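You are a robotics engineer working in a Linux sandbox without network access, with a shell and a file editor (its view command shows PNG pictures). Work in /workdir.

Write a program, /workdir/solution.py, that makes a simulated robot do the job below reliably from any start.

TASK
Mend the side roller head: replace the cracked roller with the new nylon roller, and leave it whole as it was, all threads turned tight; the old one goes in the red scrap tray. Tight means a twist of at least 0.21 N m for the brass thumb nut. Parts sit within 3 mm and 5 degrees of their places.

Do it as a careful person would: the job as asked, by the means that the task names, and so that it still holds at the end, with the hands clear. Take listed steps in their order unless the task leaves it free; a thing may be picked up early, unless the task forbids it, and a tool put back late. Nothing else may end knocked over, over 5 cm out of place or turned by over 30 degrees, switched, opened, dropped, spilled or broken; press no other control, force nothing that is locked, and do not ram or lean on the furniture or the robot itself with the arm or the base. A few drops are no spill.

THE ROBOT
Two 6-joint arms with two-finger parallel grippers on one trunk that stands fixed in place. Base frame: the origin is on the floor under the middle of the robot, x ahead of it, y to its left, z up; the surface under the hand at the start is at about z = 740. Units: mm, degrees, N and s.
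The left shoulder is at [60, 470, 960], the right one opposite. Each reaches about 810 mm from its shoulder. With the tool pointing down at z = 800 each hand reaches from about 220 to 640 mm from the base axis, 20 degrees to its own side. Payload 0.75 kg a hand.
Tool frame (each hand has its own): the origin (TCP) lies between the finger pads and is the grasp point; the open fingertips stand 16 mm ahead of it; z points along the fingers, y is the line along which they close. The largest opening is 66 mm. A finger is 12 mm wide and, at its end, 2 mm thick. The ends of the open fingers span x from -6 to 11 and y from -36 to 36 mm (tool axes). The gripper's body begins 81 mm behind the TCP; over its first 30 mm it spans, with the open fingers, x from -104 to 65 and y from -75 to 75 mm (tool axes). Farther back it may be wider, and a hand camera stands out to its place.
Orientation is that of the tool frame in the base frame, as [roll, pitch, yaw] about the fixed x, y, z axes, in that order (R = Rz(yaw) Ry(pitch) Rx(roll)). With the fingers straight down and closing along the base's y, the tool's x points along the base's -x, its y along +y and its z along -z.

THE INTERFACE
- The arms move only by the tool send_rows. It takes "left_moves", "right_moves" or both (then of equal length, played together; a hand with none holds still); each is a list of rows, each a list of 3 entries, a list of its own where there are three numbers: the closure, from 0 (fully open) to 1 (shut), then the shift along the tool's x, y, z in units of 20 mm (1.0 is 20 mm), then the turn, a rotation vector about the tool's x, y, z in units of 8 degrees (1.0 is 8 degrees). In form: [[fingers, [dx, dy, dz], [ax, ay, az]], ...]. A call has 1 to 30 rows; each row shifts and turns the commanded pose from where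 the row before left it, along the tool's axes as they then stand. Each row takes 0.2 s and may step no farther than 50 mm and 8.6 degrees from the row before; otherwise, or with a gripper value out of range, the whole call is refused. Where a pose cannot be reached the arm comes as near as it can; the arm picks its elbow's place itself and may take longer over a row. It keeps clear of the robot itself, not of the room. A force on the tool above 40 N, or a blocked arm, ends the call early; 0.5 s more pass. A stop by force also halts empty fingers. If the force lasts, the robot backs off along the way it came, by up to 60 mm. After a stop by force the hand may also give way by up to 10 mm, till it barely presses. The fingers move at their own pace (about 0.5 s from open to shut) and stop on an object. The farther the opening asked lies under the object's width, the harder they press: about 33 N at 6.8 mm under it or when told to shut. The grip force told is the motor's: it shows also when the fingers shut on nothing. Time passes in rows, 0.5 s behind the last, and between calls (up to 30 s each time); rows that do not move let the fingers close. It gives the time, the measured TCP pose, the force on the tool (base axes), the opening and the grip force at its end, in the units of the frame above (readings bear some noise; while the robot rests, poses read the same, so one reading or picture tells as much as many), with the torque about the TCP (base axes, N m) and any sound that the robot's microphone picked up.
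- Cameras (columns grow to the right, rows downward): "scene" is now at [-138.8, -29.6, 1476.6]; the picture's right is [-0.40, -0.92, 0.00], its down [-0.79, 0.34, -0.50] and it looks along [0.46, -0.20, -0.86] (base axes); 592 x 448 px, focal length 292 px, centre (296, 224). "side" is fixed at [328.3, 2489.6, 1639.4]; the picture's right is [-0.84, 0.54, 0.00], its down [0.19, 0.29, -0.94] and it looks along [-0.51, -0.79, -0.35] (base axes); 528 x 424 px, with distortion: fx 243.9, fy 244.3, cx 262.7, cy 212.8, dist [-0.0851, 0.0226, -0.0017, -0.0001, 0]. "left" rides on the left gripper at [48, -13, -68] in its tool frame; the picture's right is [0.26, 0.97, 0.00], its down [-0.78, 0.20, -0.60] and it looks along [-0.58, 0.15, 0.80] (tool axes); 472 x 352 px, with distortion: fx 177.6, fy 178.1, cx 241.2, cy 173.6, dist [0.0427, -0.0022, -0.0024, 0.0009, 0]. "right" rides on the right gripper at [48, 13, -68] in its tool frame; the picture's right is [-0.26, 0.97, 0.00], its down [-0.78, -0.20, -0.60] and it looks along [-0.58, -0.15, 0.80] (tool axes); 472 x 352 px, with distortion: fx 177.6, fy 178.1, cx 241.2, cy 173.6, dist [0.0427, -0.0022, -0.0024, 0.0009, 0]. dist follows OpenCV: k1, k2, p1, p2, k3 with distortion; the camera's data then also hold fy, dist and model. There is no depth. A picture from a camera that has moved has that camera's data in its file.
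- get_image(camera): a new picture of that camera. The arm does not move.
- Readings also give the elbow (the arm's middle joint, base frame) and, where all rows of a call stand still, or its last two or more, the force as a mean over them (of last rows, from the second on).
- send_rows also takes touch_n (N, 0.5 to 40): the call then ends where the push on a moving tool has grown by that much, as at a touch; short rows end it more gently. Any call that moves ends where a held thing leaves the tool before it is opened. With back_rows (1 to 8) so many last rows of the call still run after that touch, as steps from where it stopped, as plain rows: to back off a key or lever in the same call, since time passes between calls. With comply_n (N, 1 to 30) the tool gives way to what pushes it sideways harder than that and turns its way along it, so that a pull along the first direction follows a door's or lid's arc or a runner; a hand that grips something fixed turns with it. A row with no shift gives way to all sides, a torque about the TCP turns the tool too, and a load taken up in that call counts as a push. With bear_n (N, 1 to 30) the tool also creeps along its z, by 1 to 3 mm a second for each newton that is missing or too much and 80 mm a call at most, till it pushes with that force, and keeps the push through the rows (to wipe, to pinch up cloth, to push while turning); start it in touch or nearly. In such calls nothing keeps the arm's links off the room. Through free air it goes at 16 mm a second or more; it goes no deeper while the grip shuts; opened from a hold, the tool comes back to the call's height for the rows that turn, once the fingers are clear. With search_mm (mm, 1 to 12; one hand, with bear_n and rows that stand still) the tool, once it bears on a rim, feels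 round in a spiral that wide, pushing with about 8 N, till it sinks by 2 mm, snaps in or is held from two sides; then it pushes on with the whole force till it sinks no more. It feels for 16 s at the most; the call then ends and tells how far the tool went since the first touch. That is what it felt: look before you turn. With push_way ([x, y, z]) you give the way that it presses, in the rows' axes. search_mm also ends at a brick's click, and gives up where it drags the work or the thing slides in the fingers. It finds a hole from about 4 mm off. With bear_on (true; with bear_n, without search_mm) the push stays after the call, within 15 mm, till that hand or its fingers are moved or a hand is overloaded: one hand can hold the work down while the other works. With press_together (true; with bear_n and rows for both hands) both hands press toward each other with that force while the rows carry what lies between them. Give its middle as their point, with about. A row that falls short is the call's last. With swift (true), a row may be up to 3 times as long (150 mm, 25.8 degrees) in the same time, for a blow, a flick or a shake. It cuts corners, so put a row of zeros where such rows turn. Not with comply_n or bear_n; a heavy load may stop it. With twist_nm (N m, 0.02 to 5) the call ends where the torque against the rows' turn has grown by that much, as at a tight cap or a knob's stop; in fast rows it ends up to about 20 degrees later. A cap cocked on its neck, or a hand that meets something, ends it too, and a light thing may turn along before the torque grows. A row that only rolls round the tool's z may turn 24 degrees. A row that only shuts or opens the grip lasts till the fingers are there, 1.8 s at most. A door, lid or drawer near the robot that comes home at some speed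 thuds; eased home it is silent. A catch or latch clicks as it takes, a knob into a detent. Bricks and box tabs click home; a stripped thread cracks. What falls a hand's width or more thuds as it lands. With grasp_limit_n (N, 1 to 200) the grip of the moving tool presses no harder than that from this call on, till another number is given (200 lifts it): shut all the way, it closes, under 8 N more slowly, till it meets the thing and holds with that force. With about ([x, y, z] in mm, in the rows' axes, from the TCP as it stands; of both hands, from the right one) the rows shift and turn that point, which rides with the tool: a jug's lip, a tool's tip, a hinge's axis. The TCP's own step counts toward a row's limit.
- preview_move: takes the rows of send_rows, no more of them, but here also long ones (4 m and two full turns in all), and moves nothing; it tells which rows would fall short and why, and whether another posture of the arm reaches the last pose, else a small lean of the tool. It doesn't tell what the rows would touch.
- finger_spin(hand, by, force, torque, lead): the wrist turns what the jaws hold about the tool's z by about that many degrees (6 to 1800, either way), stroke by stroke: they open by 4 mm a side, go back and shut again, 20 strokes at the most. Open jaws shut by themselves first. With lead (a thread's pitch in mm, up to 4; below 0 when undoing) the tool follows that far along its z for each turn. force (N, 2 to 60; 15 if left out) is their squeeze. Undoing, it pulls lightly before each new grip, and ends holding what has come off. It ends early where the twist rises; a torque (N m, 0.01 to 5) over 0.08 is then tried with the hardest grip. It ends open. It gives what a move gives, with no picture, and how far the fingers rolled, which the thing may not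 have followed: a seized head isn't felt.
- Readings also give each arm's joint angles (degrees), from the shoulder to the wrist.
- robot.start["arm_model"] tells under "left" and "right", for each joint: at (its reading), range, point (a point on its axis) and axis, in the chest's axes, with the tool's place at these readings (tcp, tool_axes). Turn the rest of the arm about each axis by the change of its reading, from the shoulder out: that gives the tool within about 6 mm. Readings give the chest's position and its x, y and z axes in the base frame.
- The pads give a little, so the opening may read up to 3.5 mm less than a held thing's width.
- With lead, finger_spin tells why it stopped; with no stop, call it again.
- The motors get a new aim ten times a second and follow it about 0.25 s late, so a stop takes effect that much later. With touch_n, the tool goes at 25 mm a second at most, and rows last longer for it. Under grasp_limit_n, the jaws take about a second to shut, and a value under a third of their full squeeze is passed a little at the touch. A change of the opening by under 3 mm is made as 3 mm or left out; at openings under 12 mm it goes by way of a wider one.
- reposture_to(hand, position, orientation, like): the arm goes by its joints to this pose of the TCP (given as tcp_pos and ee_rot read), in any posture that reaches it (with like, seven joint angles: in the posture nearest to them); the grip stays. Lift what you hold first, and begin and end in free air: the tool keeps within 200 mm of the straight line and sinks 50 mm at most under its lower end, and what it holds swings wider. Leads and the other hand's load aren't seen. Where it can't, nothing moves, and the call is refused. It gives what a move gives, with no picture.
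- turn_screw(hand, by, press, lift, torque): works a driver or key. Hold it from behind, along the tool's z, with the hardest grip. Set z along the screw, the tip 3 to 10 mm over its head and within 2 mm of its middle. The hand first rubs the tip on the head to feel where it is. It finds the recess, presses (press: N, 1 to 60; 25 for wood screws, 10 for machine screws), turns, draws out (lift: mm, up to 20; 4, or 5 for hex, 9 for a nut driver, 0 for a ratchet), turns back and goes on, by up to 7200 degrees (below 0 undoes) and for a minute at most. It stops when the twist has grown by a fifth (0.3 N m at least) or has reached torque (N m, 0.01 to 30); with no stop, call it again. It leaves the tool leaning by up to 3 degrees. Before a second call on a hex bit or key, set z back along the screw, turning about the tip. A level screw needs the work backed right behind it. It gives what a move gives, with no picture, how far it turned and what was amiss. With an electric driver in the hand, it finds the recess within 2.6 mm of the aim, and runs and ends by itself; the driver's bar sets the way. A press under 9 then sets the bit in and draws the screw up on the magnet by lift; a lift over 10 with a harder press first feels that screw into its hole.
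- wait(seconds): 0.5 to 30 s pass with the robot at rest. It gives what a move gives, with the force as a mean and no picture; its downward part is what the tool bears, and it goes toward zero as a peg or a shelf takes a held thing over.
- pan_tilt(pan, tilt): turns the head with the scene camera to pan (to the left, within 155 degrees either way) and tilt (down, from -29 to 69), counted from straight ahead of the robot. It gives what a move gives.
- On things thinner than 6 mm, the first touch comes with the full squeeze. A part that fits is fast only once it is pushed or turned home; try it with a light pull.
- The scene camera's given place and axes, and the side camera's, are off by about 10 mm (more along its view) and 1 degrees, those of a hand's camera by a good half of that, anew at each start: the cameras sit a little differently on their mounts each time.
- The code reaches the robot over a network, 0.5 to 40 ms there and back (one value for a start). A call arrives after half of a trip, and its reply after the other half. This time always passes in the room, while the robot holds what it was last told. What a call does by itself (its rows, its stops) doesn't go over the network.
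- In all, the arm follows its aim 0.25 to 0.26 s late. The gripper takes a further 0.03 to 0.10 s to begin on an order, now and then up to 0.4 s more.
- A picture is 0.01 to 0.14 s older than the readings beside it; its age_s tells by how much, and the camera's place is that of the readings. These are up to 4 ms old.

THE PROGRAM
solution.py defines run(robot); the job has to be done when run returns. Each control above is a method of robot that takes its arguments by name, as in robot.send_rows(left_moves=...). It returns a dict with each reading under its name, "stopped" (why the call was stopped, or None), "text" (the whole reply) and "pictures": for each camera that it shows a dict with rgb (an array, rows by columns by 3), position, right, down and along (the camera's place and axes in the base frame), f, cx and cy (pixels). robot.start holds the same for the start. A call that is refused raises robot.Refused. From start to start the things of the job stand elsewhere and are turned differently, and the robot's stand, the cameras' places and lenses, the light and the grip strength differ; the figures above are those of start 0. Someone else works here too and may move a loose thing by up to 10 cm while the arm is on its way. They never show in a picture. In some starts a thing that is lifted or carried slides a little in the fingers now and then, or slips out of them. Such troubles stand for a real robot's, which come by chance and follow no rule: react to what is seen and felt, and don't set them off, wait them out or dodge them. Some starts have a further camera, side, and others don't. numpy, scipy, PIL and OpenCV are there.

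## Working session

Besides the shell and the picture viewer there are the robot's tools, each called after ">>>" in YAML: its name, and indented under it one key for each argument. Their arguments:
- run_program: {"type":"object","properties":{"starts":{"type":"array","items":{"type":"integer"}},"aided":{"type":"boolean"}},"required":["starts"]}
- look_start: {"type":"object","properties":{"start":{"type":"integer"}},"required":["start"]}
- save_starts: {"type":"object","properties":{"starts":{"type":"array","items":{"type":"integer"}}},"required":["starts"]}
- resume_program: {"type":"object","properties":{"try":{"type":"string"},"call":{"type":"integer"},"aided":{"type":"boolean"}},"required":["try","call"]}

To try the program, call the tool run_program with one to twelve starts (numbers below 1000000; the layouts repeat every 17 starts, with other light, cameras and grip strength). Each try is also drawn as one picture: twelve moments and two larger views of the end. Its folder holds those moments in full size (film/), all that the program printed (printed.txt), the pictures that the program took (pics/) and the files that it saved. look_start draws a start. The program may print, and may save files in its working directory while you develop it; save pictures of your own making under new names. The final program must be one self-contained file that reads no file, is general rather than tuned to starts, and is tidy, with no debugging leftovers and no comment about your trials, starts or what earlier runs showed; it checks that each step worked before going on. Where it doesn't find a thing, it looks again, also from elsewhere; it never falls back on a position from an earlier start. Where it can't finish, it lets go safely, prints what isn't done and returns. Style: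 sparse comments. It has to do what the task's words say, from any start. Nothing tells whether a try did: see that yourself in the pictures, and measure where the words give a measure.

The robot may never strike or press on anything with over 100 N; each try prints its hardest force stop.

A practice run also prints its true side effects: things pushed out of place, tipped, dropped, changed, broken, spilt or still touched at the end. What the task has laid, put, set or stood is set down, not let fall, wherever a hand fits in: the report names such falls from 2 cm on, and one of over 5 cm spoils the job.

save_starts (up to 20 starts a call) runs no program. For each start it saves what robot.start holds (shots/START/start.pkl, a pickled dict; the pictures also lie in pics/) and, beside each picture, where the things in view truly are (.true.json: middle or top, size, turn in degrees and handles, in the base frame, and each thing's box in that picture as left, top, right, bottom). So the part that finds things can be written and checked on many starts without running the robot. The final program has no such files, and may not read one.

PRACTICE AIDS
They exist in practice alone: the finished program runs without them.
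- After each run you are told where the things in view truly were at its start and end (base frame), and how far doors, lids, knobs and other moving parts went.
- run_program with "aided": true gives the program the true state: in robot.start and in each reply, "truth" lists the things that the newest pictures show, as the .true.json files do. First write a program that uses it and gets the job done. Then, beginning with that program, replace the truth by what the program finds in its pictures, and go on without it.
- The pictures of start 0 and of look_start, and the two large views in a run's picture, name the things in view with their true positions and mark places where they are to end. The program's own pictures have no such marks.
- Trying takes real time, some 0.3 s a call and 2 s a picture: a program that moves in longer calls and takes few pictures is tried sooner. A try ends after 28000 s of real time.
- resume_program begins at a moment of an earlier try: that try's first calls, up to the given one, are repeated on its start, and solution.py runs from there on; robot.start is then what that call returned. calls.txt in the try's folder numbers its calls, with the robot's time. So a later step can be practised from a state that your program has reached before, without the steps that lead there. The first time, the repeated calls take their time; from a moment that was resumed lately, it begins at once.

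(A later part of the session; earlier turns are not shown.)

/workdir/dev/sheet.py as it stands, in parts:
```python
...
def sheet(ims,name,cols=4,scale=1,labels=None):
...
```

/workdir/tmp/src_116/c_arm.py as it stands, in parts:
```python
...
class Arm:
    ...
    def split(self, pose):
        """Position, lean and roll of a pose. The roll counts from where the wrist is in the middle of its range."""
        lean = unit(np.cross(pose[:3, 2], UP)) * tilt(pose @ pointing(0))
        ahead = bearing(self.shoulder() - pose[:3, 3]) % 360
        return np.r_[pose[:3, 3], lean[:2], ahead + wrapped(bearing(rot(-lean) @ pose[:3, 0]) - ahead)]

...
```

>>> run_program:
  starts: [222,223,224,225,226,227,228,229,230,231,232,233]

```text
start 222: the program ran to its end; ended at 769 s after 448 calls; force stops 0; side effects: none; picture: runs/116_start222/film.png
truly, at the start (base frame, mm): nylon roller middle [450.0, 15.0, 784.0], turned -90.0 degrees; steel roller middle [450.0, 15.0, 818.0], turned -90.0 degrees; nylon roller middle [576.0, 162.0, 760.0], turned 5.0 degrees; nylon roller middle [450.0, -155.0, 784.0], turned -90.0 degrees; steel roller middle [450.0, -155.0, 818.0], turned -90.0 degrees; tie bar middle [450.0, -70.0, 839.0], turned -90.0 degrees; brass thumb nut middle [450.0, 15.0, 853.0], turned -90.0 degrees; brass thumb nut middle [450.0, -155.0, 853.0], turned -90.0 degrees; cracked roller middle [450.0, -70.0, 784.0], turned -90.0 degrees; former scrap top [465.0, -345.0, 744.0], turned -90.0 degrees; hose spigot middle [433.0, 336.0, 765.0], turned -90.0 degrees; drain plug middle [442.0, 408.0, 765.0], turned -90.0 degrees; red scrap tray middle [465.0, -345.0, 755.0], turned -90.0 degrees
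truly, at the end (base frame, mm): nylon roller middle [450.0, 15.0, 784.0], turned -90.0 degrees; steel roller middle [450.0, 15.0, 818.0], turned -90.0 degrees; nylon roller middle [450.0, -70.0, 784.0], turned -63.0 degrees; nylon roller middle [450.0, -155.0, 784.0], turned -90.0 degrees; steel roller middle [450.0, -155.0, 818.0], turned -90.0 degrees; tie bar middle [451.0, -69.0, 839.0], turned -90.0 degrees; brass thumb nut middle [450.0, 15.0, 853.0], turned -178.0 degrees; brass thumb nut middle [450.0, -155.0, 853.0], turned 178.0 degrees; cracked roller middle [468.0, -344.0, 764.0], turned -119.0 degrees; former scrap top [465.0, -345.0, 744.0], turned -90.0 degrees; hose spigot middle [433.0, 336.0, 765.0], turned -90.0 degrees; red scrap tray middle [465.0, -345.0, 755.0], turned -90.0 degrees; float ball middle [573.0, 408.0, 769.0], turned 90.0 degrees
The roller is replaced and the head is whole again.

start 223: the program ran to its end; ended at 1008 s after 522 calls; force stops 0; side effects: none; picture: runs/116_start223/film.png
truly, at the start (base frame, mm): nylon roller middle [500.0, -35.0, 784.0], turned -90.0 degrees; steel roller middle [500.0, -35.0, 818.0], turned -90.0 degrees; nylon roller middle [403.0, 45.0, 760.0], turned -115.0 degrees; steel roller middle [500.0, -120.0, 818.0], turned -90.0 degrees; nylon roller middle [500.0, -205.0, 784.0], turned -90.0 degrees; steel roller middle [500.0, -205.0, 818.0], turned -90.0 degrees; tie bar middle [500.0, -120.0, 839.0], turned -90.0 degrees; brass thumb nut middle [500.0, -35.0, 853.0], turned -90.0 degrees; brass thumb nut middle [500.0, -205.0, 853.0], turned -90.0 degrees; cracked roller middle [500.0, -120.0, 784.0], turned -90.0 degrees; former scrap top [515.0,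 -395.0, 744.0], turned -90.0 degrees; red scrap tray middle [515.0, -395.0, 755.0], turned -90.0 degrees; hose spigot middle [483.0, 286.0, 765.0], turned -90.0 degrees; roller leaflet middle [722.0, -66.0, 873.0], turned -94.0 degrees; drain plug middle [493.0, 358.0, 765.0], turned -90.0 degrees
truly, at the end (base frame, mm): nylon roller middle [500.0, -35.0, 784.0], turned -90.0 degrees; steel roller middle [500.0, -35.0, 818.0], turned -90.0 degrees; nylon roller middle [500.0, -120.0, 784.0], turned -131.0 degrees; steel roller middle [500.0, -120.0, 818.0], turned -96.0 degrees; nylon roller middle [500.0, -205.0, 784.0], turned -90.0 degrees; steel roller middle [500.0, -205.0, 818.0], turned -90.0 degrees; tie bar middle [500.0, -120.0, 839.0], turned -90.0 degrees; brass thumb nut middle [500.0, -35.0, 853.0], turned 33.0 degrees; brass thumb nut middle [500.0, -205.0, 853.0], turned -110.0 degrees; cracked roller middle [512.0, -394.0, 764.0], turned -123.0 degrees; former scrap top [515.0, -395.0, 744.0], turned -90.0 degrees; hose spigot middle [483.0, 286.0, 765.0], turned -90.0 degrees; red scrap tray middle [515.0, -395.0, 755.0], turned -90.0 degrees; float ball middle [623.0, 358.0, 769.0], turned 90.0 degrees
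The roller is replaced and the head is whole again.

start 224: the program ran to its end; ended at 743 s after 427 calls; force stops 0; side effects: none; picture: runs/116_start224/film.png
truly, at the start (base frame, mm): nylon roller middle [450.0, 15.0, 784.0], turned -90.0 degrees; steel roller middle [450.0, 15.0, 818.0], turned -90.0 degrees; nylon roller middle [286.0, 33.0, 760.0], turned 145.0 degrees; steel roller middle [450.0, -70.0, 818.0], turned -90.0 degrees; nylon roller middle [450.0, -155.0, 784.0], turned -90.0 degrees; steel roller middle [450.0, -155.0, 818.0], turned -90.0 degrees; tie bar middle [450.0, -70.0, 839.0], turned -90.0 degrees; brass thumb nut middle [450.0, 15.0, 853.0], turned -90.0 degrees; brass thumb nut middle [450.0, -155.0, 853.0], turned -90.0 degrees; cracked roller middle [450.0, -70.0, 784.0], turned -90.0 degrees; former scrap top [465.0, -345.0, 744.0], turned -90.0 degrees; red scrap tray middle [465.0, -345.0, 755.0], turned -90.0 degrees; hose spigot middle [433.0, 336.0, 765.0], turned -90.0 degrees
truly, at the end (base frame, mm): nylon roller middle [450.0, 15.0, 784.0], turned -90.0 degrees; steel roller middle [450.0, 15.0, 818.0], turned -90.0 degrees; nylon roller middle [450.0, -70.0, 784.0], turned 123.0 degrees; steel roller middle [450.0, -70.0, 818.0], turned -115.0 degrees; nylon roller middle [450.0, -155.0, 784.0], turned -90.0 degrees; steel roller middle [450.0, -155.0, 818.0], turned -90.0 degrees; tie bar middle [451.0, -70.0, 839.0], turned -90.0 degrees; brass thumb nut middle [450.0, 15.0, 853.0], turned 176.0 degrees; brass thumb nut middle [450.0, -155.0, 853.0], turned 174.0 degrees; cracked roller middle [470.0, -349.0, 764.0], turned -119.0 degrees; former scrap top [465.0, -345.0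, 744.0], turned -90.0 degrees; hose spigot middle [433.0, 336.0, 765.0], turned -90.0 degrees; drain plug middle [443.0, 408.0, 765.0], turned -90.0 degrees; red scrap tray middle [465.0, -345.0, 755.0], turned -90.0 degrees; black thumb nut middle [510.0, 336.0, 756.0], turned 90.0 degrees; black thumb nut middle [510.0, 408.0, 756.0], turned 90.0 degrees
The roller is replaced and the head is whole again.

start 225: the program ran to its end; ended at 765 s after 439 calls; force stops 0; side effects: none; picture: runs/116_start225/film.png
truly, at the start (base frame, mm): nylon roller middle [450.0, 65.0, 784.0], turned -90.0 degrees; steel roller middle [450.0, 65.0, 818.0], turned -90.0 degrees; nylon roller middle [471.0, 290.0, 760.0], turned 99.0 degrees; steel roller middle [450.0, -20.0, 818.0], turned -90.0 degrees; nylon roller middle [450.0, -105.0, 784.0], turned -90.0 degrees; steel roller middle [450.0, -105.0, 818.0], turned -90.0 degrees; tie bar middle [450.0, -20.0, 839.0], turned -90.0 degrees; brass thumb nut middle [450.0, 65.0, 853.0], turned -90.0 degrees; brass thumb nut middle [450.0, -105.0, 853.0], turned -90.0 degrees; cracked roller middle [450.0, -20.0, 784.0], turned -90.0 degrees; former scrap top [465.0, -295.0, 744.0], turned -90.0 degrees; hose spigot middle [433.0, 386.0, 765.0], turned -90.0 degrees; drain plug middle [443.0, 458.0, 765.0], turned -90.0 degrees; red scrap tray middle [465.0, -295.0, 755.0], turned -90.0 degrees
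truly, at the end (base frame, mm): nylon roller middle [450.0, 65.0, 784.0], turned -90.0 degrees; steel roller middle [450.0, 65.0, 818.0], turned -90.0 degrees; nylon roller middle [450.0, -20.0, 784.0], turned 45.0 degrees; steel roller middle [450.0, -20.0, 818.0], turned -115.0 degrees; nylon roller middle [450.0, -105.0, 784.0], turned -90.0 degrees; steel roller middle [450.0, -105.0, 818.0], turned -90.0 degrees; tie bar middle [450.0, -20.0, 839.0], turned -90.0 degrees; brass thumb nut middle [450.0, 65.0, 853.0], turned 126.0 degrees; cracked roller middle [466.0, -296.0, 764.0], turned -115.0 degrees; former scrap top [465.0, -295.0, 744.0], turned -90.0 degrees; red scrap tray middle [465.0, -295.0, 755.0], turned -90.0 degrees; vent cap middle [573.0, 386.0, 757.0], turned 90.0 degrees
The roller is replaced and the head is whole again.

start 226: the program ran to its end; ended at 718 s after 435 calls; force stops 0; side effects: none; picture: runs/116_start226/film.png
truly, at the start (base frame, mm): nylon roller middle [450.0, -85.0, 784.0], turned -90.0 degrees; steel roller middle [450.0, -85.0, 818.0], turned -90.0 degrees; nylon roller middle [338.0, 68.0, 760.0], turned -166.0 degrees; steel roller middle [450.0, -170.0, 818.0], turned -90.0 degrees; nylon roller middle [450.0, -255.0, 784.0], turned -90.0 degrees; steel roller middle [450.0, -255.0, 818.0], turned -90.0 degrees; tie bar middle [450.0, -170.0, 839.0], turned -90.0 degrees; brass thumb nut middle [450.0, -85.0, 853.0], turned -90.0 degrees; brass thumb nut middle [450.0, -255.0, 853.0], turned -90.0 degrees; cracked roller middle [450.0, -170.0, 784.0], turned -90.0 degrees; former scrap top [465.0, -445.0, 744.0], turned -90.0 degrees; hose spigot middle [433.0, 236.0,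 765.0], turned -90.0 degrees; black thumb nut middle [510.0, 236.0, 756.0], turned 90.0 degrees; drain plug middle [443.0, 308.0, 765.0], turned -90.0 degrees; black thumb nut middle [510.0, 308.0, 756.0], turned 90.0 degrees; red scrap tray middle [465.0, -445.0, 755.0], turned -90.0 degrees
truly, at the end (base frame, mm): nylon roller middle [450.0, -85.0, 784.0], turned -90.0 degrees; steel roller middle [450.0, -85.0, 818.0], turned -90.0 degrees; nylon roller middle [450.0, -170.0, 784.0], turned 169.0 degrees; steel roller middle [450.0, -170.0, 818.0], turned -41.0 degrees; nylon roller middle [450.0, -255.0, 784.0], turned -90.0 degrees; steel roller middle [450.0, -255.0, 818.0], turned -90.0 degrees; tie bar middle [451.0, -169.0, 839.0], turned -90.0 degrees; brass thumb nut middle [450.0, -85.0, 853.0], turned -131.0 degrees; brass thumb nut middle [450.0, -255.0, 853.0], turned 150.0 degrees; cracked roller middle [465.0, -446.0, 764.0], turned -131.0 degrees; former scrap top [465.0, -445.0, 744.0], turned -90.0 degrees; hose spigot middle [433.0, 236.0, 765.0], turned -90.0 degrees; red scrap tray middle [465.0, -445.0, 755.0], turned -90.0 degrees; float ball middle [573.0, 308.0, 769.0], turned 90.0 degrees; filter lid middle [590.0, 540.0, 803.0], turned -90.0 degrees
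The roller is replaced and the head is whole again.

start 227: the program ran to its end; ended at 853 s after 509 calls; force stops 0; side effects: none; picture: runs/116_start227/film.png
truly, at the start (base frame, mm): nylon roller middle [450.0, 15.0, 784.0], turned -90.0 degrees; steel roller middle [450.0, 15.0, 818.0], turned -90.0 degrees; nylon roller middle [617.0, 103.0, 760.0], turned 130.0 degrees; steel roller middle [450.0, -70.0, 818.0], turned -90.0 degrees; nylon roller middle [450.0, -155.0, 784.0], turned -90.0 degrees; steel roller middle [450.0, -155.0, 818.0], turned -90.0 degrees; tie bar middle [450.0, -70.0, 839.0], turned -90.0 degrees; brass thumb nut middle [450.0, 15.0, 853.0], turned -90.0 degrees; brass thumb nut middle [450.0, -155.0, 853.0], turned -90.0 degrees; cracked roller middle [450.0, -70.0, 784.0], turned -90.0 degrees; former scrap top [465.0, -345.0, 744.0], turned -90.0 degrees; red scrap tray middle [465.0, -345.0, 755.0], turned -90.0 degrees; hose spigot middle [433.0, 336.0, 765.0], turned -90.0 degrees; drain plug middle [443.0, 408.0, 765.0], turned -90.0 degrees
truly, at the end (base frame, mm): nylon roller middle [450.0, 15.0, 784.0], turned -90.0 degrees; steel roller middle [450.0, 15.0, 818.0], turned -90.0 degrees; nylon roller middle [450.0, -70.0, 784.0], turned 31.0 degrees; nylon roller middle [450.0, -155.0, 784.0], turned -90.0 degrees; steel roller middle [450.0, -155.0, 818.0], turned -90.0 degrees; tie bar middle [451.0, -69.0, 839.0], turned -90.0 degrees; brass thumb nut middle [450.0, 15.0, 853.0], turned 152.0 degrees; cracked roller middle [468.0, -345.0, 764.0], turned -119.0 degrees; former scrap top [465.0, -345.0, 744.0], turned -90.0 degrees; red scrap tray middle [465.0, -345.0, 755.0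], turned -90.0 degrees
The roller is replaced and the head is whole again.

start 228: the program ran to its end; ended at 1028 s after 505 calls; force stops 0; side effects: none; picture: runs/116_start228/film.png
truly, at the start (base frame, mm): nylon roller middle [500.0, 15.0, 784.0], turned -90.0 degrees; steel roller middle [500.0, 15.0, 818.0], turned -90.0 degrees; nylon roller middle [378.0, 53.0, 760.0], turned 25.0 degrees; nylon roller middle [500.0, -155.0, 784.0], turned -90.0 degrees; steel roller middle [500.0, -155.0, 818.0], turned -90.0 degrees; tie bar middle [500.0, -70.0, 839.0], turned -90.0 degrees; brass thumb nut middle [500.0, 15.0, 853.0], turned -90.0 degrees; brass thumb nut middle [500.0, -155.0, 853.0], turned -90.0 degrees; cracked roller middle [500.0, -70.0, 784.0], turned -90.0 degrees; former scrap top [515.0, -345.0, 744.0], turned -90.0 degrees; red scrap tray middle [515.0, -345.0, 755.0], turned -90.0 degrees
truly, at the end (base frame, mm): nylon roller middle [500.0, 15.0, 784.0], turned -90.0 degrees; steel roller middle [500.0, 15.0, 818.0], turned -90.0 degrees; nylon roller middle [500.0, -70.0, 784.0], turned 8.0 degrees; steel roller middle [500.0, -70.0, 818.0], turned -93.0 degrees; nylon roller middle [500.0, -155.0, 784.0], turned -90.0 degrees; steel roller middle [500.0, -155.0, 818.0], turned -90.0 degrees; tie bar middle [500.0, -70.0, 839.0], turned -90.0 degrees; brass thumb nut middle [500.0, 15.0, 853.0], turned 18.0 degrees; brass thumb nut middle [500.0, -155.0, 853.0], turned -38.0 degrees; cracked roller middle [517.0, -343.0, 764.0], turned -118.0 degrees; former scrap top [515.0, -345.0, 744.0], turned -90.0 degrees; red scrap tray middle [515.0, -345.0, 755.0], turned -90.0 degrees; black thumb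 nut middle [560.0, 336.0, 756.0], turned 90.0 degrees; float ball middle [623.0, 408.0, 769.0], turned 90.0 degrees
The roller is replaced and the head is whole again.

start 229: the program ran to its end; ended at 715 s after 427 calls; force stops 0; side effects: none; picture: runs/116_start229/film.png
truly, at the start (base frame, mm): nylon roller middle [450.0, 65.0, 784.0], turned -90.0 degrees; steel roller middle [450.0, 65.0, 818.0], turned -90.0 degrees; nylon roller middle [304.0, -39.0, 760.0], turned 97.0 degrees; steel roller middle [450.0, -20.0, 818.0], turned -90.0 degrees; nylon roller middle [450.0, -105.0, 784.0], turned -90.0 degrees; steel roller middle [450.0, -105.0, 818.0], turned -90.0 degrees; tie bar middle [450.0, -20.0, 839.0], turned -90.0 degrees; brass thumb nut middle [450.0, 65.0, 853.0], turned -90.0 degrees; brass thumb nut middle [450.0, -105.0, 853.0], turned -90.0 degrees; cracked roller middle [450.0, -20.0, 784.0], turned -90.0 degrees; former scrap top [465.0, -295.0, 744.0], turned -90.0 degrees; hose spigot middle [433.0, 386.0, 765.0], turned -90.0 degrees; red scrap tray middle [465.0, -295.0, 755.0], turned -90.0 degrees
truly, at the end (base frame, mm): nylon roller middle [450.0, 65.0, 784.0], turned -90.0 degrees; steel roller middle [450.0, 65.0, 818.0], turned -90.0 degrees; nylon roller middle [450.0, -20.0, 784.0], turned 88.0 degrees; nylon roller middle [450.0, -105.0, 784.0], turned -90.0 degrees; steel roller middle [450.0, -105.0, 818.0], turned -90.0 degrees; tie bar middle [451.0, -19.0, 839.0], turned -90.0 degrees; brass thumb nut middle [450.0, 65.0, 853.0], turned 129.0 degrees; brass thumb nut middle [450.0, -105.0, 853.0], turned 133.0 degrees; cracked roller middle [466.0, -293.0, 764.0], turned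 -115.0 degrees; former scrap top [465.0, -295.0, 744.0], turned -90.0 degrees; red scrap tray middle [465.0, -295.0, 755.0], turned -90.0 degrees; vent cap middle [573.0, 386.0, 757.0], turned 90.0 degrees; float ball middle [573.0, 458.0, 769.0], turned 90.0 degrees
The roller is replaced and the head is whole again.

start 230: the program ran to its end; ended at 818 s after 469 calls; force stops 1, the hardest at 40 N; side effects: none; picture: runs/116_start230/film.png
truly, at the start (base frame, mm): nylon roller middle [450.0, 65.0, 784.0], turned -90.0 degrees; steel roller middle [450.0, 65.0, 818.0], turned -90.0 degrees; nylon roller middle [483.0, 229.0, 760.0], turned -70.0 degrees; steel roller middle [450.0, -20.0, 818.0], turned -90.0 degrees; nylon roller middle [450.0, -105.0, 784.0], turned -90.0 degrees; steel roller middle [450.0, -105.0, 818.0], turned -90.0 degrees; tie bar middle [450.0, -20.0, 839.0], turned -90.0 degrees; brass thumb nut middle [450.0, 65.0, 853.0], turned -90.0 degrees; brass thumb nut middle [450.0, -105.0, 853.0], turned -90.0 degrees; cracked roller middle [450.0, -20.0, 784.0], turned -90.0 degrees; former scrap top [465.0, -295.0, 744.0], turned -90.0 degrees; red scrap tray middle [465.0, -295.0, 755.0], turned -90.0 degrees; hose spigot middle [433.0, 386.0, 765.0], turned -90.0 degrees; roller leaflet middle [663.0, 23.0, 873.0], turned -86.0 degrees; drain plug middle [443.0, 458.0, 765.0], turned -90.0 degrees
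truly, at the end (base frame, mm): nylon roller middle [450.0, 65.0, 784.0], turned -90.0 degrees; steel roller middle [450.0, 65.0, 818.0], turned -90.0 degrees; nylon roller middle [450.0, -20.0, 784.0], turned -108.0 degrees; steel roller middle [450.0, -20.0, 818.0], turned -77.0 degrees; nylon roller middle [450.0, -105.0, 784.0], turned -90.0 degrees; tie bar middle [450.0, -21.0, 839.0], turned -90.0 degrees; brass thumb nut middle [450.0, 65.0, 853.0], turned 131.0 degrees; brass thumb nut middle [450.0, -105.0, 853.0], turned 123.0 degrees; cracked roller middle [466.0, -297.0, 764.0], turned -118.0 degrees; former scrap top [465.0, -295.0, 744.0], turned -90.0 degrees; red scrap tray middle [465.0, -295.0, 755.0], turned -90.0 degrees; float ball middle [573.0, 458.0, 769.0], turned 90.0 degrees
Trying again because a part has slipped in the left hand.
The roller is replaced and the head is whole again.

start 231: the program ran to its end; ended at 778 s after 437 calls; force stops 0; side effects: none; picture: runs/116_start231/film.png
truly, at the start (base frame, mm): nylon roller middle [450.0, 15.0, 784.0], turned -90.0 degrees; steel roller middle [450.0, 15.0, 818.0], turned -90.0 degrees; nylon roller middle [303.0, 232.0, 760.0], turned 49.0 degrees; steel roller middle [450.0, -70.0, 818.0], turned -90.0 degrees; nylon roller middle [450.0, -155.0, 784.0], turned -90.0 degrees; steel roller middle [450.0, -155.0, 818.0], turned -90.0 degrees; tie bar middle [450.0, -70.0, 839.0], turned -90.0 degrees; brass thumb nut middle [450.0, 15.0, 853.0], turned -90.0 degrees; brass thumb nut middle [450.0, -155.0, 853.0], turned -90.0 degrees; cracked roller middle [450.0, -70.0, 784.0], turned -90.0 degrees; former scrap top [465.0, -345.0, 744.0],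 turned -90.0 degrees; red scrap tray middle [465.0, -345.0, 755.0], turned -90.0 degrees; hose spigot middle [433.0, 336.0, 765.0], turned -90.0 degrees; black thumb nut middle [510.0, 336.0, 756.0], turned 90.0 degrees; roller leaflet middle [706.0, -87.0, 873.0], turned -71.0 degrees; drain plug middle [443.0, 408.0, 765.0], turned -90.0 degrees
truly, at the end (base frame, mm): nylon roller middle [450.0, 15.0, 784.0], turned -90.0 degrees; steel roller middle [450.0, 15.0, 818.0], turned -90.0 degrees; nylon roller middle [450.0, -70.0, 784.0], turned -116.0 degrees; steel roller middle [450.0, -70.0, 818.0], turned -117.0 degrees; nylon roller middle [450.0, -155.0, 784.0], turned -90.0 degrees; steel roller middle [450.0, -155.0, 818.0], turned -90.0 degrees; tie bar middle [451.0, -70.0, 839.0], turned -90.0 degrees; brass thumb nut middle [450.0, 15.0, 853.0], turned 135.0 degrees; brass thumb nut middle [450.0, -155.0, 853.0], turned 176.0 degrees; cracked roller middle [469.0, -345.0, 764.0], turned -119.0 degrees; former scrap top [465.0, -345.0, 744.0], turned -90.0 degrees; hose spigot middle [433.0, 336.0, 765.0], turned -90.0 degrees; drain plug middle [443.0, 408.0, 765.0], turned -90.0 degrees; red scrap tray middle [465.0, -345.0, 755.0], turned -90.0 degrees; black thumb nut middle [510.0, 336.0, 756.0], turned 90.0 degrees; black thumb nut middle [510.0, 408.0, 756.0], turned 90.0 degrees
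Trying again because a part has slipped in the left hand.
The roller is replaced and the head is whole again.

start 232: the program ran to its end; ended at 735 s after 417 calls; force stops 0; side effects: none; picture: runs/116_start232/film.png
truly, at the start (base frame, mm): nylon roller middle [450.0, 65.0, 784.0], turned -90.0 degrees; steel roller middle [450.0, 65.0, 818.0], turned -90.0 degrees; nylon roller middle [350.0, 74.0, 760.0], turned 55.0 degrees; steel roller middle [450.0, -20.0, 818.0], turned -90.0 degrees; nylon roller middle [450.0, -105.0, 784.0], turned -90.0 degrees; steel roller middle [450.0, -105.0, 818.0], turned -90.0 degrees; tie bar middle [450.0, -20.0, 839.0], turned -90.0 degrees; brass thumb nut middle [450.0, 65.0, 853.0], turned -90.0 degrees; brass thumb nut middle [450.0, -105.0, 853.0], turned -90.0 degrees; cracked roller middle [450.0, -20.0, 784.0], turned -90.0 degrees; former scrap top [465.0, -295.0, 744.0], turned -90.0 degrees; red scrap tray middle [465.0, -295.0, 755.0], turned -90.0 degrees; hose spigot middle [433.0, 386.0, 765.0], turned -90.0 degrees; black thumb nut middle [510.0, 386.0, 756.0], turned 90.0 degrees
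truly, at the end (base frame, mm): nylon roller middle [450.0, 65.0, 784.0], turned -90.0 degrees; steel roller middle [450.0, 65.0, 818.0], turned -90.0 degrees; nylon roller middle [450.0, -20.0, 784.0], turned 37.0 degrees; steel roller middle [450.0, -20.0, 818.0], turned -115.0 degrees; nylon roller middle [450.0, -105.0, 784.0], turned -90.0 degrees; tie bar middle [451.0, -19.0, 839.0], turned -90.0 degrees; brass thumb nut middle [450.0, 65.0, 853.0], turned 77.0 degrees; brass thumb nut middle [450.0, -105.0, 853.0], turned 112.0 degrees; cracked roller middle [467.0, -294.0, 764.0], turned -114.0 degrees; former scrap top [465.0, -295.0, 744.0], turned -90.0 degrees; hose spigot middle [433.0, 386.0, 765.0], turned -90.0 degrees; drain plug middle [443.0, 458.0, 765.0], turned -90.0 degrees; red scrap tray middle [465.0, -295.0, 755.0], turned -90.0 degrees; black thumb nut middle [510.0, 386.0, 756.0], turned 90.0 degrees; black thumb nut middle [510.0, 458.0, 756.0], turned 90.0 degrees; float ball middle [573.0, 458.0, 769.0], turned 90.0 degrees
The roller is replaced and the head is whole again.

start 233: the program ran to its end; ended at 772 s after 478 calls; force stops 0; side effects: none; picture: runs/116_start233/film.png
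truly, at the start (base frame, mm): nylon roller middle [450.0, 15.0, 784.0], turned -90.0 degrees; steel roller middle [450.0, 15.0, 818.0], turned -90.0 degrees; nylon roller middle [338.0, 94.0, 760.0], turned -35.0 degrees; steel roller middle [450.0, -70.0, 818.0], turned -90.0 degrees; nylon roller middle [450.0, -155.0, 784.0], turned -90.0 degrees; steel roller middle [450.0, -155.0, 818.0], turned -90.0 degrees; tie bar middle [450.0, -70.0, 839.0], turned -90.0 degrees; brass thumb nut middle [450.0, 15.0, 853.0], turned -90.0 degrees; brass thumb nut middle [450.0, -155.0, 853.0], turned -90.0 degrees; cracked roller middle [450.0, -70.0, 784.0], turned -90.0 degrees; former scrap top [465.0, -345.0, 744.0], turned -90.0 degrees; red scrap tray middle [465.0, -345.0, 755.0], turned -90.0 degrees; hose spigot middle [433.0, 336.0, 765.0], turned -90.0 degrees; black thumb nut middle [510.0, 336.0, 756.0], turned 90.0 degrees; roller leaflet middle [710.0, -37.0, 873.0], turned -71.0 degrees; drain plug middle [443.0, 408.0, 765.0], turned -90.0 degrees
truly, at the end (base frame, mm): nylon roller middle [450.0, 15.0, 784.0], turned -90.0 degrees; steel roller middle [450.0, 15.0, 818.0], turned -90.0 degrees; nylon roller middle [450.0, -70.0, 784.0], turned -54.0 degrees; steel roller middle [450.0, -70.0, 818.0], turned -62.0 degrees; nylon roller middle [450.0, -155.0, 784.0], turned -90.0 degrees; steel roller middle [450.0, -155.0, 818.0], turned -90.0 degrees; tie bar middle [451.0, -69.0, 839.0], turned -90.0 degrees; brass thumb nut middle [450.0, 15.0, 853.0], turned 138.0 degrees; brass thumb nut middle [450.0, -155.0, 853.0], turned 158.0 degrees; cracked roller middle [465.0, -345.0, 764.0], turned -119.0 degrees; former scrap top [465.0, -345.0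, 744.0], turned -90.0 degrees; hose spigot middle [433.0, 336.0, 765.0], turned -90.0 degrees; drain plug middle [443.0, 408.0, 765.0], turned -90.0 degrees; red scrap tray middle [465.0, -345.0, 755.0], turned -90.0 degrees; black thumb nut middle [510.0, 336.0, 756.0], turned 90.0 degrees; black thumb nut middle [510.0, 408.0, 756.0], turned 90.0 degrees
The roller is replaced and the head is whole again.
```

```bash
cd /workdir && python - <<'EOF'
import glob,cv2,numpy as np
ims=[]
for s in range(222,234):
    fs=sorted(glob.glob(f'runs/116_start{s}/pics/*_right.png')+glob.glob(f'runs/116_start{s}/pics/*_left.png'),key=lambda f:int(f.split('/')[-1].split('_')[0]))
    # the last check_post view (5th from the end) and the first view of the second round
    for f in (fs[-5],fs[-4]):
        im=cv2.imread(f)[0:230,60:400]; im=cv2.resize(im,(306,207),interpolation=cv2.INTER_AREA); cv2.putText(im,f'{s} '+f.split('/')[-1][:-4],(4,14),0,.45,(0,255,255),1); ims.append(im)
cv2.imwrite('tmp/sheet.png',np.vstack([np.hstack(ims[i:i+6]) for i in range(0,len(ims),6)]))
EOF
grep -v "send_rows$\|get_image$" runs/116_start230/calls.txt | head; ls runs/116_start230/pics | grep png | tr '\n' ' '; awk '{d=$2-p; p=$2; printf "%s:%.1f%s ", $1,d,($4=="get_image"?"P":"")}' runs/116_start230/calls.txt | head -c 2600
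```

```text
000_left.png 000_right.png 000_scene.png 000_side.png 003_left.png 005_left.png 010_right.png 012_right.png 015_right.png 017_right.png 019_right.png 022_right.png 026_left.png 028_left.png 031_left.png 035_right.png 039_left.png 043_left.png 049_left.png 058_left.png 060_left.png 063_left.png 066_left.png 072_left.png 075_left.png 083_right.png 088_left.png 090_left.png 126_left.png 135_right.png 137_right.png 168_right.png 176_right.png 178_right.png 186_right.png 189_right.png 196_right.png 198_right.png 208_right.png 210_right.png 216_right.png 220_right.png 222_right.png 231_right.png 233_right.png 240_right.png 242_right.png 244_right.png 247_right.png 250_right.png 255_right.png 257_right.png 259_right.png 278_right.png 280_right.png 283_right.png 288_right.png 290_right.png 292_right.png 306_right.png 308_right.png 311_right.png 317_right.png 319_right.png 321_right.png 333_right.png 335_right.png 339_right.png 344_right.png 346_right.png 348_right.png 360_right.png 362_right.png 402_right.png 405_left.png 408_left.png 413_left.png 416_left.png 418_left.png 430_left.png 432_left.png 469_left.png 473_right.png 475_right.png 493_left.png 495_left.png 1:2.4 2:1.1 3:0.0P 4:1.3 5:0.0P 6:2.1 7:2.1 8:1.3 9:0.0P 10:1.3 11:0.1P 12:2.2 13:0.0P 14:1.9 15:0.0P 16:2.9 17:0.0P 18:2.8 19:0.0P 20:2.3 21:3.5 22:0.0P 23:1.6 24:0.0P 25:3.5 26:0.0P 27:3.8 28:4.1 29:0.0P 30:19.1 31:3.7 32:0.0P 33:3.3 34:0.9 35:0.1P 36:1.1 37:1.5 38:1.1 39:1.3 40:0.0P 41:3.5 42:1.1 43:1.1 44:1.7 45:1.4 46:2.1 47:0.0P 48:3.3 49:0.0P 50:17.1 51:0.1P 52:2.9 53:1.0 54:0.0P 55:1.1 56:1.5 57:1.1 58:1.3 59:0.0P 60:5.0 61:0.0P 62:1.4 63:1.9 64:1.1 65:1.4 66:4.1 67:4.8 68:0.0P 69:5.4 70:3.9 71:1.2 72:0.0P 73:0.9 74:0.1P 75:0.8 76:0.9 77:0.9 78:1.0 79:0.9 80:0.9 81:0.9 82:2.3 83:1.2 84:3.8 85:3.8 86:3.7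 87:3.6 88:3.7 89:3.7 90:0.9 91:3.9 92:3.8 93:0.9 94:3.7 95:3.7 96:3.7 97:3.7 98:3.8 99:3.7 100:2.3 101:1.6 102:3.1 103:0.0P 104:1.4 105:1.9 106:1.1 107:1.3 108:3.9 109:3.6 110:1.1 111:0.0P 112:1.0 113:0.0P 114:0.8 115:0.9 116:0.9 117:0.9 118:0.9 119:0.9 120:2.3 121:3.8 122:3.7 123:3.7 124:3.7 125:0.9 126:3.7 127:3.8 128:3.8 129:3.7 130:3.7 131:3.7 132:3.7 133:3.8 134:3.7 135:3.7 136:2.3 137:1.5 138:3.4 139:0.0P 140:1.6 141:1.7 142:1.1 143:1.3 144:3.3 145:0.9 146:0.0P 147:1.4 148:0.0P 149:1.2 150:0.9 151:0.9 152:0.9 153:0.9 154:1.3 155:2.2 156:0.0P 157:5.8 158:0.0P 159:1.2 160:1.8 161:1.1 162:1.4 163:4.3 164:1.1 165:0.0P 166:1.4 167:0.0P 168:1.4 169:0.9 170:0.9 171:1.0 172:0.9 173:1.7 174:2.5 175:0.9 176:0.0P 177:3.1 178:0.0P 179:1.6 180:1.2 181:1.2 182:1.3 183:4.1 184:0.0P 185:3.8 186:0.9 187:0.0P 188:1.2 189:0.0P 190:1.9 191:0.9 192:1.0 193:0.9 194:1.0 195:1.6 196:3.7 197:0.9 198:0.0P 199:4.2 200:0.0P 201:1.4 202:1.9 203:1.1 204:1.3 205:2.6 206:0.0P 207:5.2 208:0.0P 209:3.5 210:0.0P 211:16.4 212:0.0P 213:2.7 214:0.9 215:0.0P 216:1.3 217:1.3 218:1.6 219:1.4 220:0.0P 221:3.4 222:0.0P 223:1.2 224:0.0P 225:0.9 226:0.9 227:1.0 228:0.9 229:0.9 230:1.0 231:1.0 232:2.2 233:1.0 234:6.5 235:1.3 236:12.2 237:1.2 238:1.1 239:2.3 240:1.9 241:0.1P 242:3.0 243:0.0P 244:2.8 245:0.9 246:0.0P 247:1.3 248:1.3 249:1.1 250:1.3 251:0.0P 252:3.4 253:0.0P 254:1.2 255:0.0P 256:1.0 257:0.9 258:1.0 259:0.9 260:0.9 261:0.9 262:2.6 263:1.7 264:1.3 265:1.1 266:1.9 267:1.7 268:0.0P 269:3.6 270:0.0P 271:5.1 272:1.1 273:0.0P 274:1.4 275:1.3 276:1.1 277:1.3 278:0.0P 279:5.4 280:0.0P 281:1.8 282:0.0P 283:1.0 284:0.9 285:0.9 286:1.4 287:1.3 288:0.9 289:0.9 290:1.5 291:1.1 292:1.8 293:2.5 294:0.0P 295:2.9 296:0.0P 297:4.2 298:0.9 299:0.0P 300:1.3 301:1.3 302:1.6 303:1.3 304:0.0P 305:3.2 306:0.0P 307:1.2 308:0.0P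 309:1.0 310:0.9 311:0.9 312:1.1 313:0.9 314:1.3 315:1.4 316:1.5 317:1.5 318:1.1 319:0.9 320:0.0P 321:1.4 322:0.0P 323:0.8 324:0.9 325:1.0 326:0.9 327:0.9 328:0.9 329:2.3 330
```

View /workdir/tmp/sheet.png

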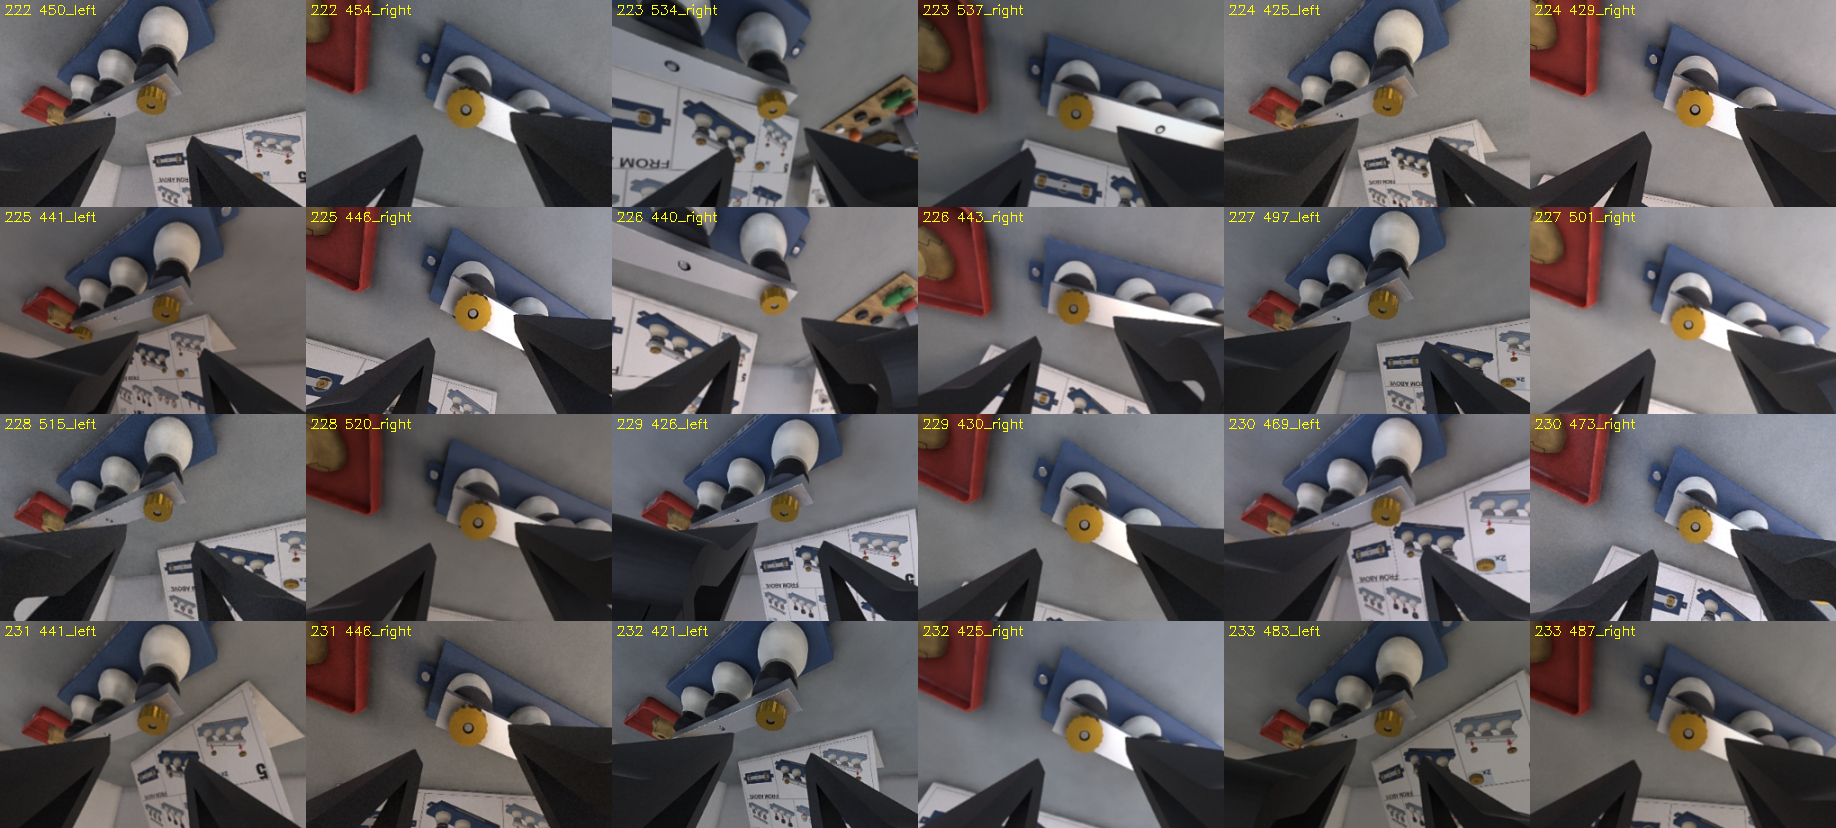

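```bash
cd /workdir && cat dev/torque.py; tail -1 runs/116_start223/calls.txt; tail -1 runs/116_start230/calls.txt; cat > solution.py <<'EOF'
def run(robot):
    s=robot.start
    print({k:v for k,v in s.items() if k not in('pictures','truth','arm_model','text') and not k.startswith('left') and not k.startswith('chest')})
EOF
```

```text
def nut_angles(robot,arm):
    t=robot.get_image(camera='scene').get('truth') or []; t=t if isinstance(t,list) else t['things']
    t2=robot.get_image(camera=arm.side).get('truth') or []; t+=t2 if isinstance(t2,list) else t2['things']
    return sorted({(round(a['centre'][1]),str({k:v for k,v in a.items() if k in('turn','yaw','turned')})) for a in t if 'brass' in a['name']})
def run(robot):
    robot.start['pictures']={s:robot.get_image(camera=s)['pictures'][s] for s in('left','right')}
    job=Job(robot); job.calibrate(job.left); job.calibrate(job.right)
    job.find_head(job.right,[(470,-80),(470,-200)]); job.find_tray(job.right); job.left.head=job.right.head
    job.find_head(job.left,[(0,0),(0,-70)])
    for nut in job.nuts:
        arm=job.nearer(nut,nut.seat); s=job.reach_for_nut(arm,nut)
        s.swing_open(-30); arm.closure=1-18/66; arm.rows([STILL]*3)
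        print(nut.name,'before',nut_angles(robot,arm))
        for i in range(12):
            arm.rows([np.r_[0,0,0,-3*arm.pose()[2,:3]],STILL]); tw=arm.twist_felt()
            print('   twist',round(tw,2),nut_angles(robot,arm))
            if tw>.3: break
        arm.grip(42); job.rise(arm,45)
    job.withdraw()
522 1008.1 s send_rows
469 818.0 s send_rows
```

>>> resume_program:
  try: "116_start230"
  call: 236

```text
start 230: the program ran to its end; ended at 457 s after 0 calls; force stops 1, the hardest at 40 N; side effects: former ogee is still touched; picture: runs/117_start230/film.png
truly, at the start (base frame, mm): nylon roller middle [450.0, 65.0, 784.0], turned -90.0 degrees; steel roller middle [450.0, 65.0, 818.0], turned -90.0 degrees; nylon roller middle [483.0, 229.0, 760.0], turned -70.0 degrees; steel roller middle [450.0, -20.0, 818.0], turned -90.0 degrees; nylon roller middle [450.0, -105.0, 784.0], turned -90.0 degrees; steel roller middle [450.0, -105.0, 818.0], turned -90.0 degrees; tie bar middle [450.0, -20.0, 839.0], turned -90.0 degrees; brass thumb nut middle [450.0, 65.0, 853.0], turned -90.0 degrees; brass thumb nut middle [450.0, -105.0, 853.0], turned -90.0 degrees; cracked roller middle [450.0, -20.0, 784.0], turned -90.0 degrees; former scrap top [465.0, -295.0, 744.0], turned -90.0 degrees; red scrap tray middle [465.0, -295.0, 755.0], turned -90.0 degrees; hose spigot middle [433.0, 386.0, 765.0], turned -90.0 degrees; roller leaflet middle [663.0, 23.0, 873.0], turned -86.0 degrees; drain plug middle [443.0, 458.0, 765.0], turned -90.0 degrees
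truly, at the end (base frame, mm): nylon roller middle [450.0, 65.0, 784.0], turned -90.0 degrees; steel roller middle [450.0, 65.0, 818.0], turned -90.0 degrees; nylon roller middle [450.0, -20.0, 784.0], turned -108.0 degrees; nylon roller middle [450.0, -105.0, 784.0], turned -90.0 degrees; steel roller middle [450.0, -105.0, 818.0], turned -90.0 degrees; tie bar middle [342.0, -318.0, 746.0], turned -90.0 degrees; brass thumb nut middle [340.0, 179.0, 748.0], turned 141.0 degrees; cracked roller middle [466.0, -297.0, 764.0], turned -118.0 degrees; roller leaflet middle [663.0, 23.0, 873.0], turned -86.0 degrees; red scrap tray middle [465.0, -295.0, 755.0], turned -90.0 degrees; hose spigot middle [433.0, 386.0, 765.0], turned -90.0 degrees; drain plug middle [443.0, 458.0, 765.0], turned -90.0 degrees; float ball middle [573.0, 458.0, 769.0], turned 90.0 degrees
{'stopped': 'stopped in row 5 (right hand): it sank and bears again, or is held from two sides; the commanded pose is now the measured one', 'time_s': 457.4, 'right_tcp_pos': [446.7, -20.5, 811.9], 'right_ee_rot': [175.8, 5.0, -131.9], 'right_ft_force': [-2.1, -2.7, -0.8], 'right_mean force': [-2.88, -3.56, 3.69], 'right_moment': [0.07, -0.13, -0.01], 'right_width': 38.9, 'right_gripper_force': 31.6, 'right_joint angles': [47.9, 56.4, 0.0, 46.2, 4.4, 72.5, -1.6], 'right_elbow': [250.0, -260.0, 1075.9], "right joints allow a turn about the tool's z of": [170.0, -170.0], 'the right tool went since the first touch': [-0.5, -0.9, -47.5], 'stops so far': '1, the hardest at 40 N', 'stopped in row 5 (right hand)': 'it sank and bears again, or is held from two sides; the commanded pose is now the measured one'}
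```

```bash
cd /workdir && cat src/*.py > solution.py && cmp solution.py tmp/solution_116.py && echo same && wc -l solution.py && ls dev && cat dev/torque.py && ls | head -50
```

```text
same
1818 solution.py
aside.py
base0.py
behind.py
bench.py
cmp.py
common.py
e1.py
e2.py
e3.py
e4.py
e5.py
e6.py
e7.py
e8.py
ed.py
f.sh
flow.py
geo.py
harness.py
lift.py
mkcases.py
patch.py
probe.py
ps.py
pz.py
r148.py
rim.py
rimsum.py
sheet.py
slips.py
st.sh
stress.py
sum.py
t.sh
t199.py
torque.py
torque2.py
trace.py
traydrop.py
tw.py
vs.py
why.py
x1.py


def nut_angles(robot,arm):
    t=robot.get_image(camera='scene').get('truth') or []; t=t if isinstance(t,list) else t['things']
    t2=robot.get_image(camera=arm.side).get('truth') or []; t+=t2 if isinstance(t2,list) else t2['things']
    return sorted({(round(a['centre'][1]),str({k:v for k,v in a.items() if k in('turn','yaw','turned')})) for a in t if 'brass' in a['name']})
def run(robot):
    robot.start['pictures']={s:robot.get_image(camera=s)['pictures'][s] for s in('left','right')}
    job=Job(robot); job.calibrate(job.left); job.calibrate(job.right)
    job.find_head(job.right,[(470,-80),(470,-200)]); job.find_tray(job.right); job.left.head=job.right.head
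    job.find_head(job.left,[(0,0),(0,-70)])
    for nut in job.nuts:
        arm=job.nearer(nut,nut.seat); s=job.reach_for_nut(arm,nut)
        s.swing_open(-30); arm.closure=1-18/66; arm.rows([STILL]*3)
        print(nut.name,'before',nut_angles(robot,arm))
        for i in range(12):
            arm.rows([np.r_[0,0,0,-3*arm.pose()[2,:3]],STILL]); tw=arm.twist_felt()
            print('   twist',round(tw,2),nut_angles(robot,arm))
            if tw>.3: break
        arm.grip(42); job.rise(arm,45)
    job.withdraw()
dev
mk.sh
mkf.sh
mks.sh
pics
runs
shots
solution.py
src
start0
tmp
```

```bash
cd /workdir && cat src/*.py dev/torque.py > solution.py && python -m py_compile solution.py && ls runs | tail -20 && tail -3 runs/116_start223/calls.txt && tail -3 runs/116_start230/calls.txt
```

```text
109_start220
110_start220
111_start220
112_start220
113_start188
114_start190
115_start187
116_start222
116_start223
116_start224
116_start225
116_start226
116_start227
116_start228
116_start229
116_start230
116_start231
116_start232
116_start233
117_start230
520 1002.6 s send_rows
521 1003.8 s send_rows
522 1008.1 s send_rows
467 813.0 s send_rows
468 814.1 s send_rows
469 818.0 s send_rows
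```

>>> resume_program:
  try: "116_start223"
  call: 522
  aided: true

```text
start 223: the program ran to its end; ended at 1086 s after 75 calls; force stops 0; side effects: none; picture: runs/118_start223/film.png
truly, at the start (base frame, mm): nylon roller middle [500.0, -35.0, 784.0], turned -90.0 degrees; steel roller middle [500.0, -35.0, 818.0], turned -90.0 degrees; nylon roller middle [403.0, 45.0, 760.0], turned -115.0 degrees; steel roller middle [500.0, -120.0, 818.0], turned -90.0 degrees; nylon roller middle [500.0, -205.0, 784.0], turned -90.0 degrees; steel roller middle [500.0, -205.0, 818.0], turned -90.0 degrees; tie bar middle [500.0, -120.0, 839.0], turned -90.0 degrees; brass thumb nut middle [500.0, -35.0, 853.0], turned -90.0 degrees; brass thumb nut middle [500.0, -205.0, 853.0], turned -90.0 degrees; cracked roller middle [500.0, -120.0, 784.0], turned -90.0 degrees; former scrap top [515.0, -395.0, 744.0], turned -90.0 degrees; red scrap tray middle [515.0, -395.0, 755.0], turned -90.0 degrees; hose spigot middle [483.0, 286.0, 765.0], turned -90.0 degrees; roller leaflet middle [722.0, -66.0, 873.0], turned -94.0 degrees; drain plug middle [493.0, 358.0, 765.0], turned -90.0 degrees
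truly, at the end (base frame, mm): nylon roller middle [500.0, -35.0, 784.0], turned -90.0 degrees; steel roller middle [500.0, -35.0, 818.0], turned -90.0 degrees; nylon roller middle [500.0, -120.0, 784.0], turned -131.0 degrees; steel roller middle [500.0, -120.0, 818.0], turned -96.0 degrees; nylon roller middle [500.0, -205.0, 784.0], turned -90.0 degrees; steel roller middle [500.0, -205.0, 818.0], turned -90.0 degrees; tie bar middle [500.0, -120.0, 839.0], turned -90.0 degrees; brass thumb nut middle [500.0, -35.0, 853.0], turned 32.0 degrees; brass thumb nut middle [500.0, -205.0, 853.0], turned -110.0 degrees; cracked roller middle [512.0, -394.0, 764.0], turned -123.0 degrees; former scrap top [515.0, -395.0, 744.0], turned -90.0 degrees; hose spigot middle [483.0, 286.0, 765.0], turned -90.0 degrees; red scrap tray middle [515.0, -395.0, 755.0], turned -90.0 degrees; float ball middle [623.0, 358.0, 769.0], turned 90.0 degrees
right thumb nut before [(-205, "{'yaw': -110.0}"), (-35, "{'yaw': 33.0}")]
   twist 0.11 [(-205, "{'yaw': -110.0}"), (-35, "{'yaw': 33.0}")]
   twist 0.22 [(-205, "{'yaw': -110.0}"), (-35, "{'yaw': 33.0}")]
   twist 0.35 [(-205, "{'yaw': -110.0}"), (-35, "{'yaw': 33.0}")]
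left thumb nut before [(-205, "{'yaw': -110.0}"), (-35, "{'yaw': 33.0}")]
   twist 0.41 [(-205, "{'yaw': -110.0}"), (-35, "{'yaw': 32.0}")]
```

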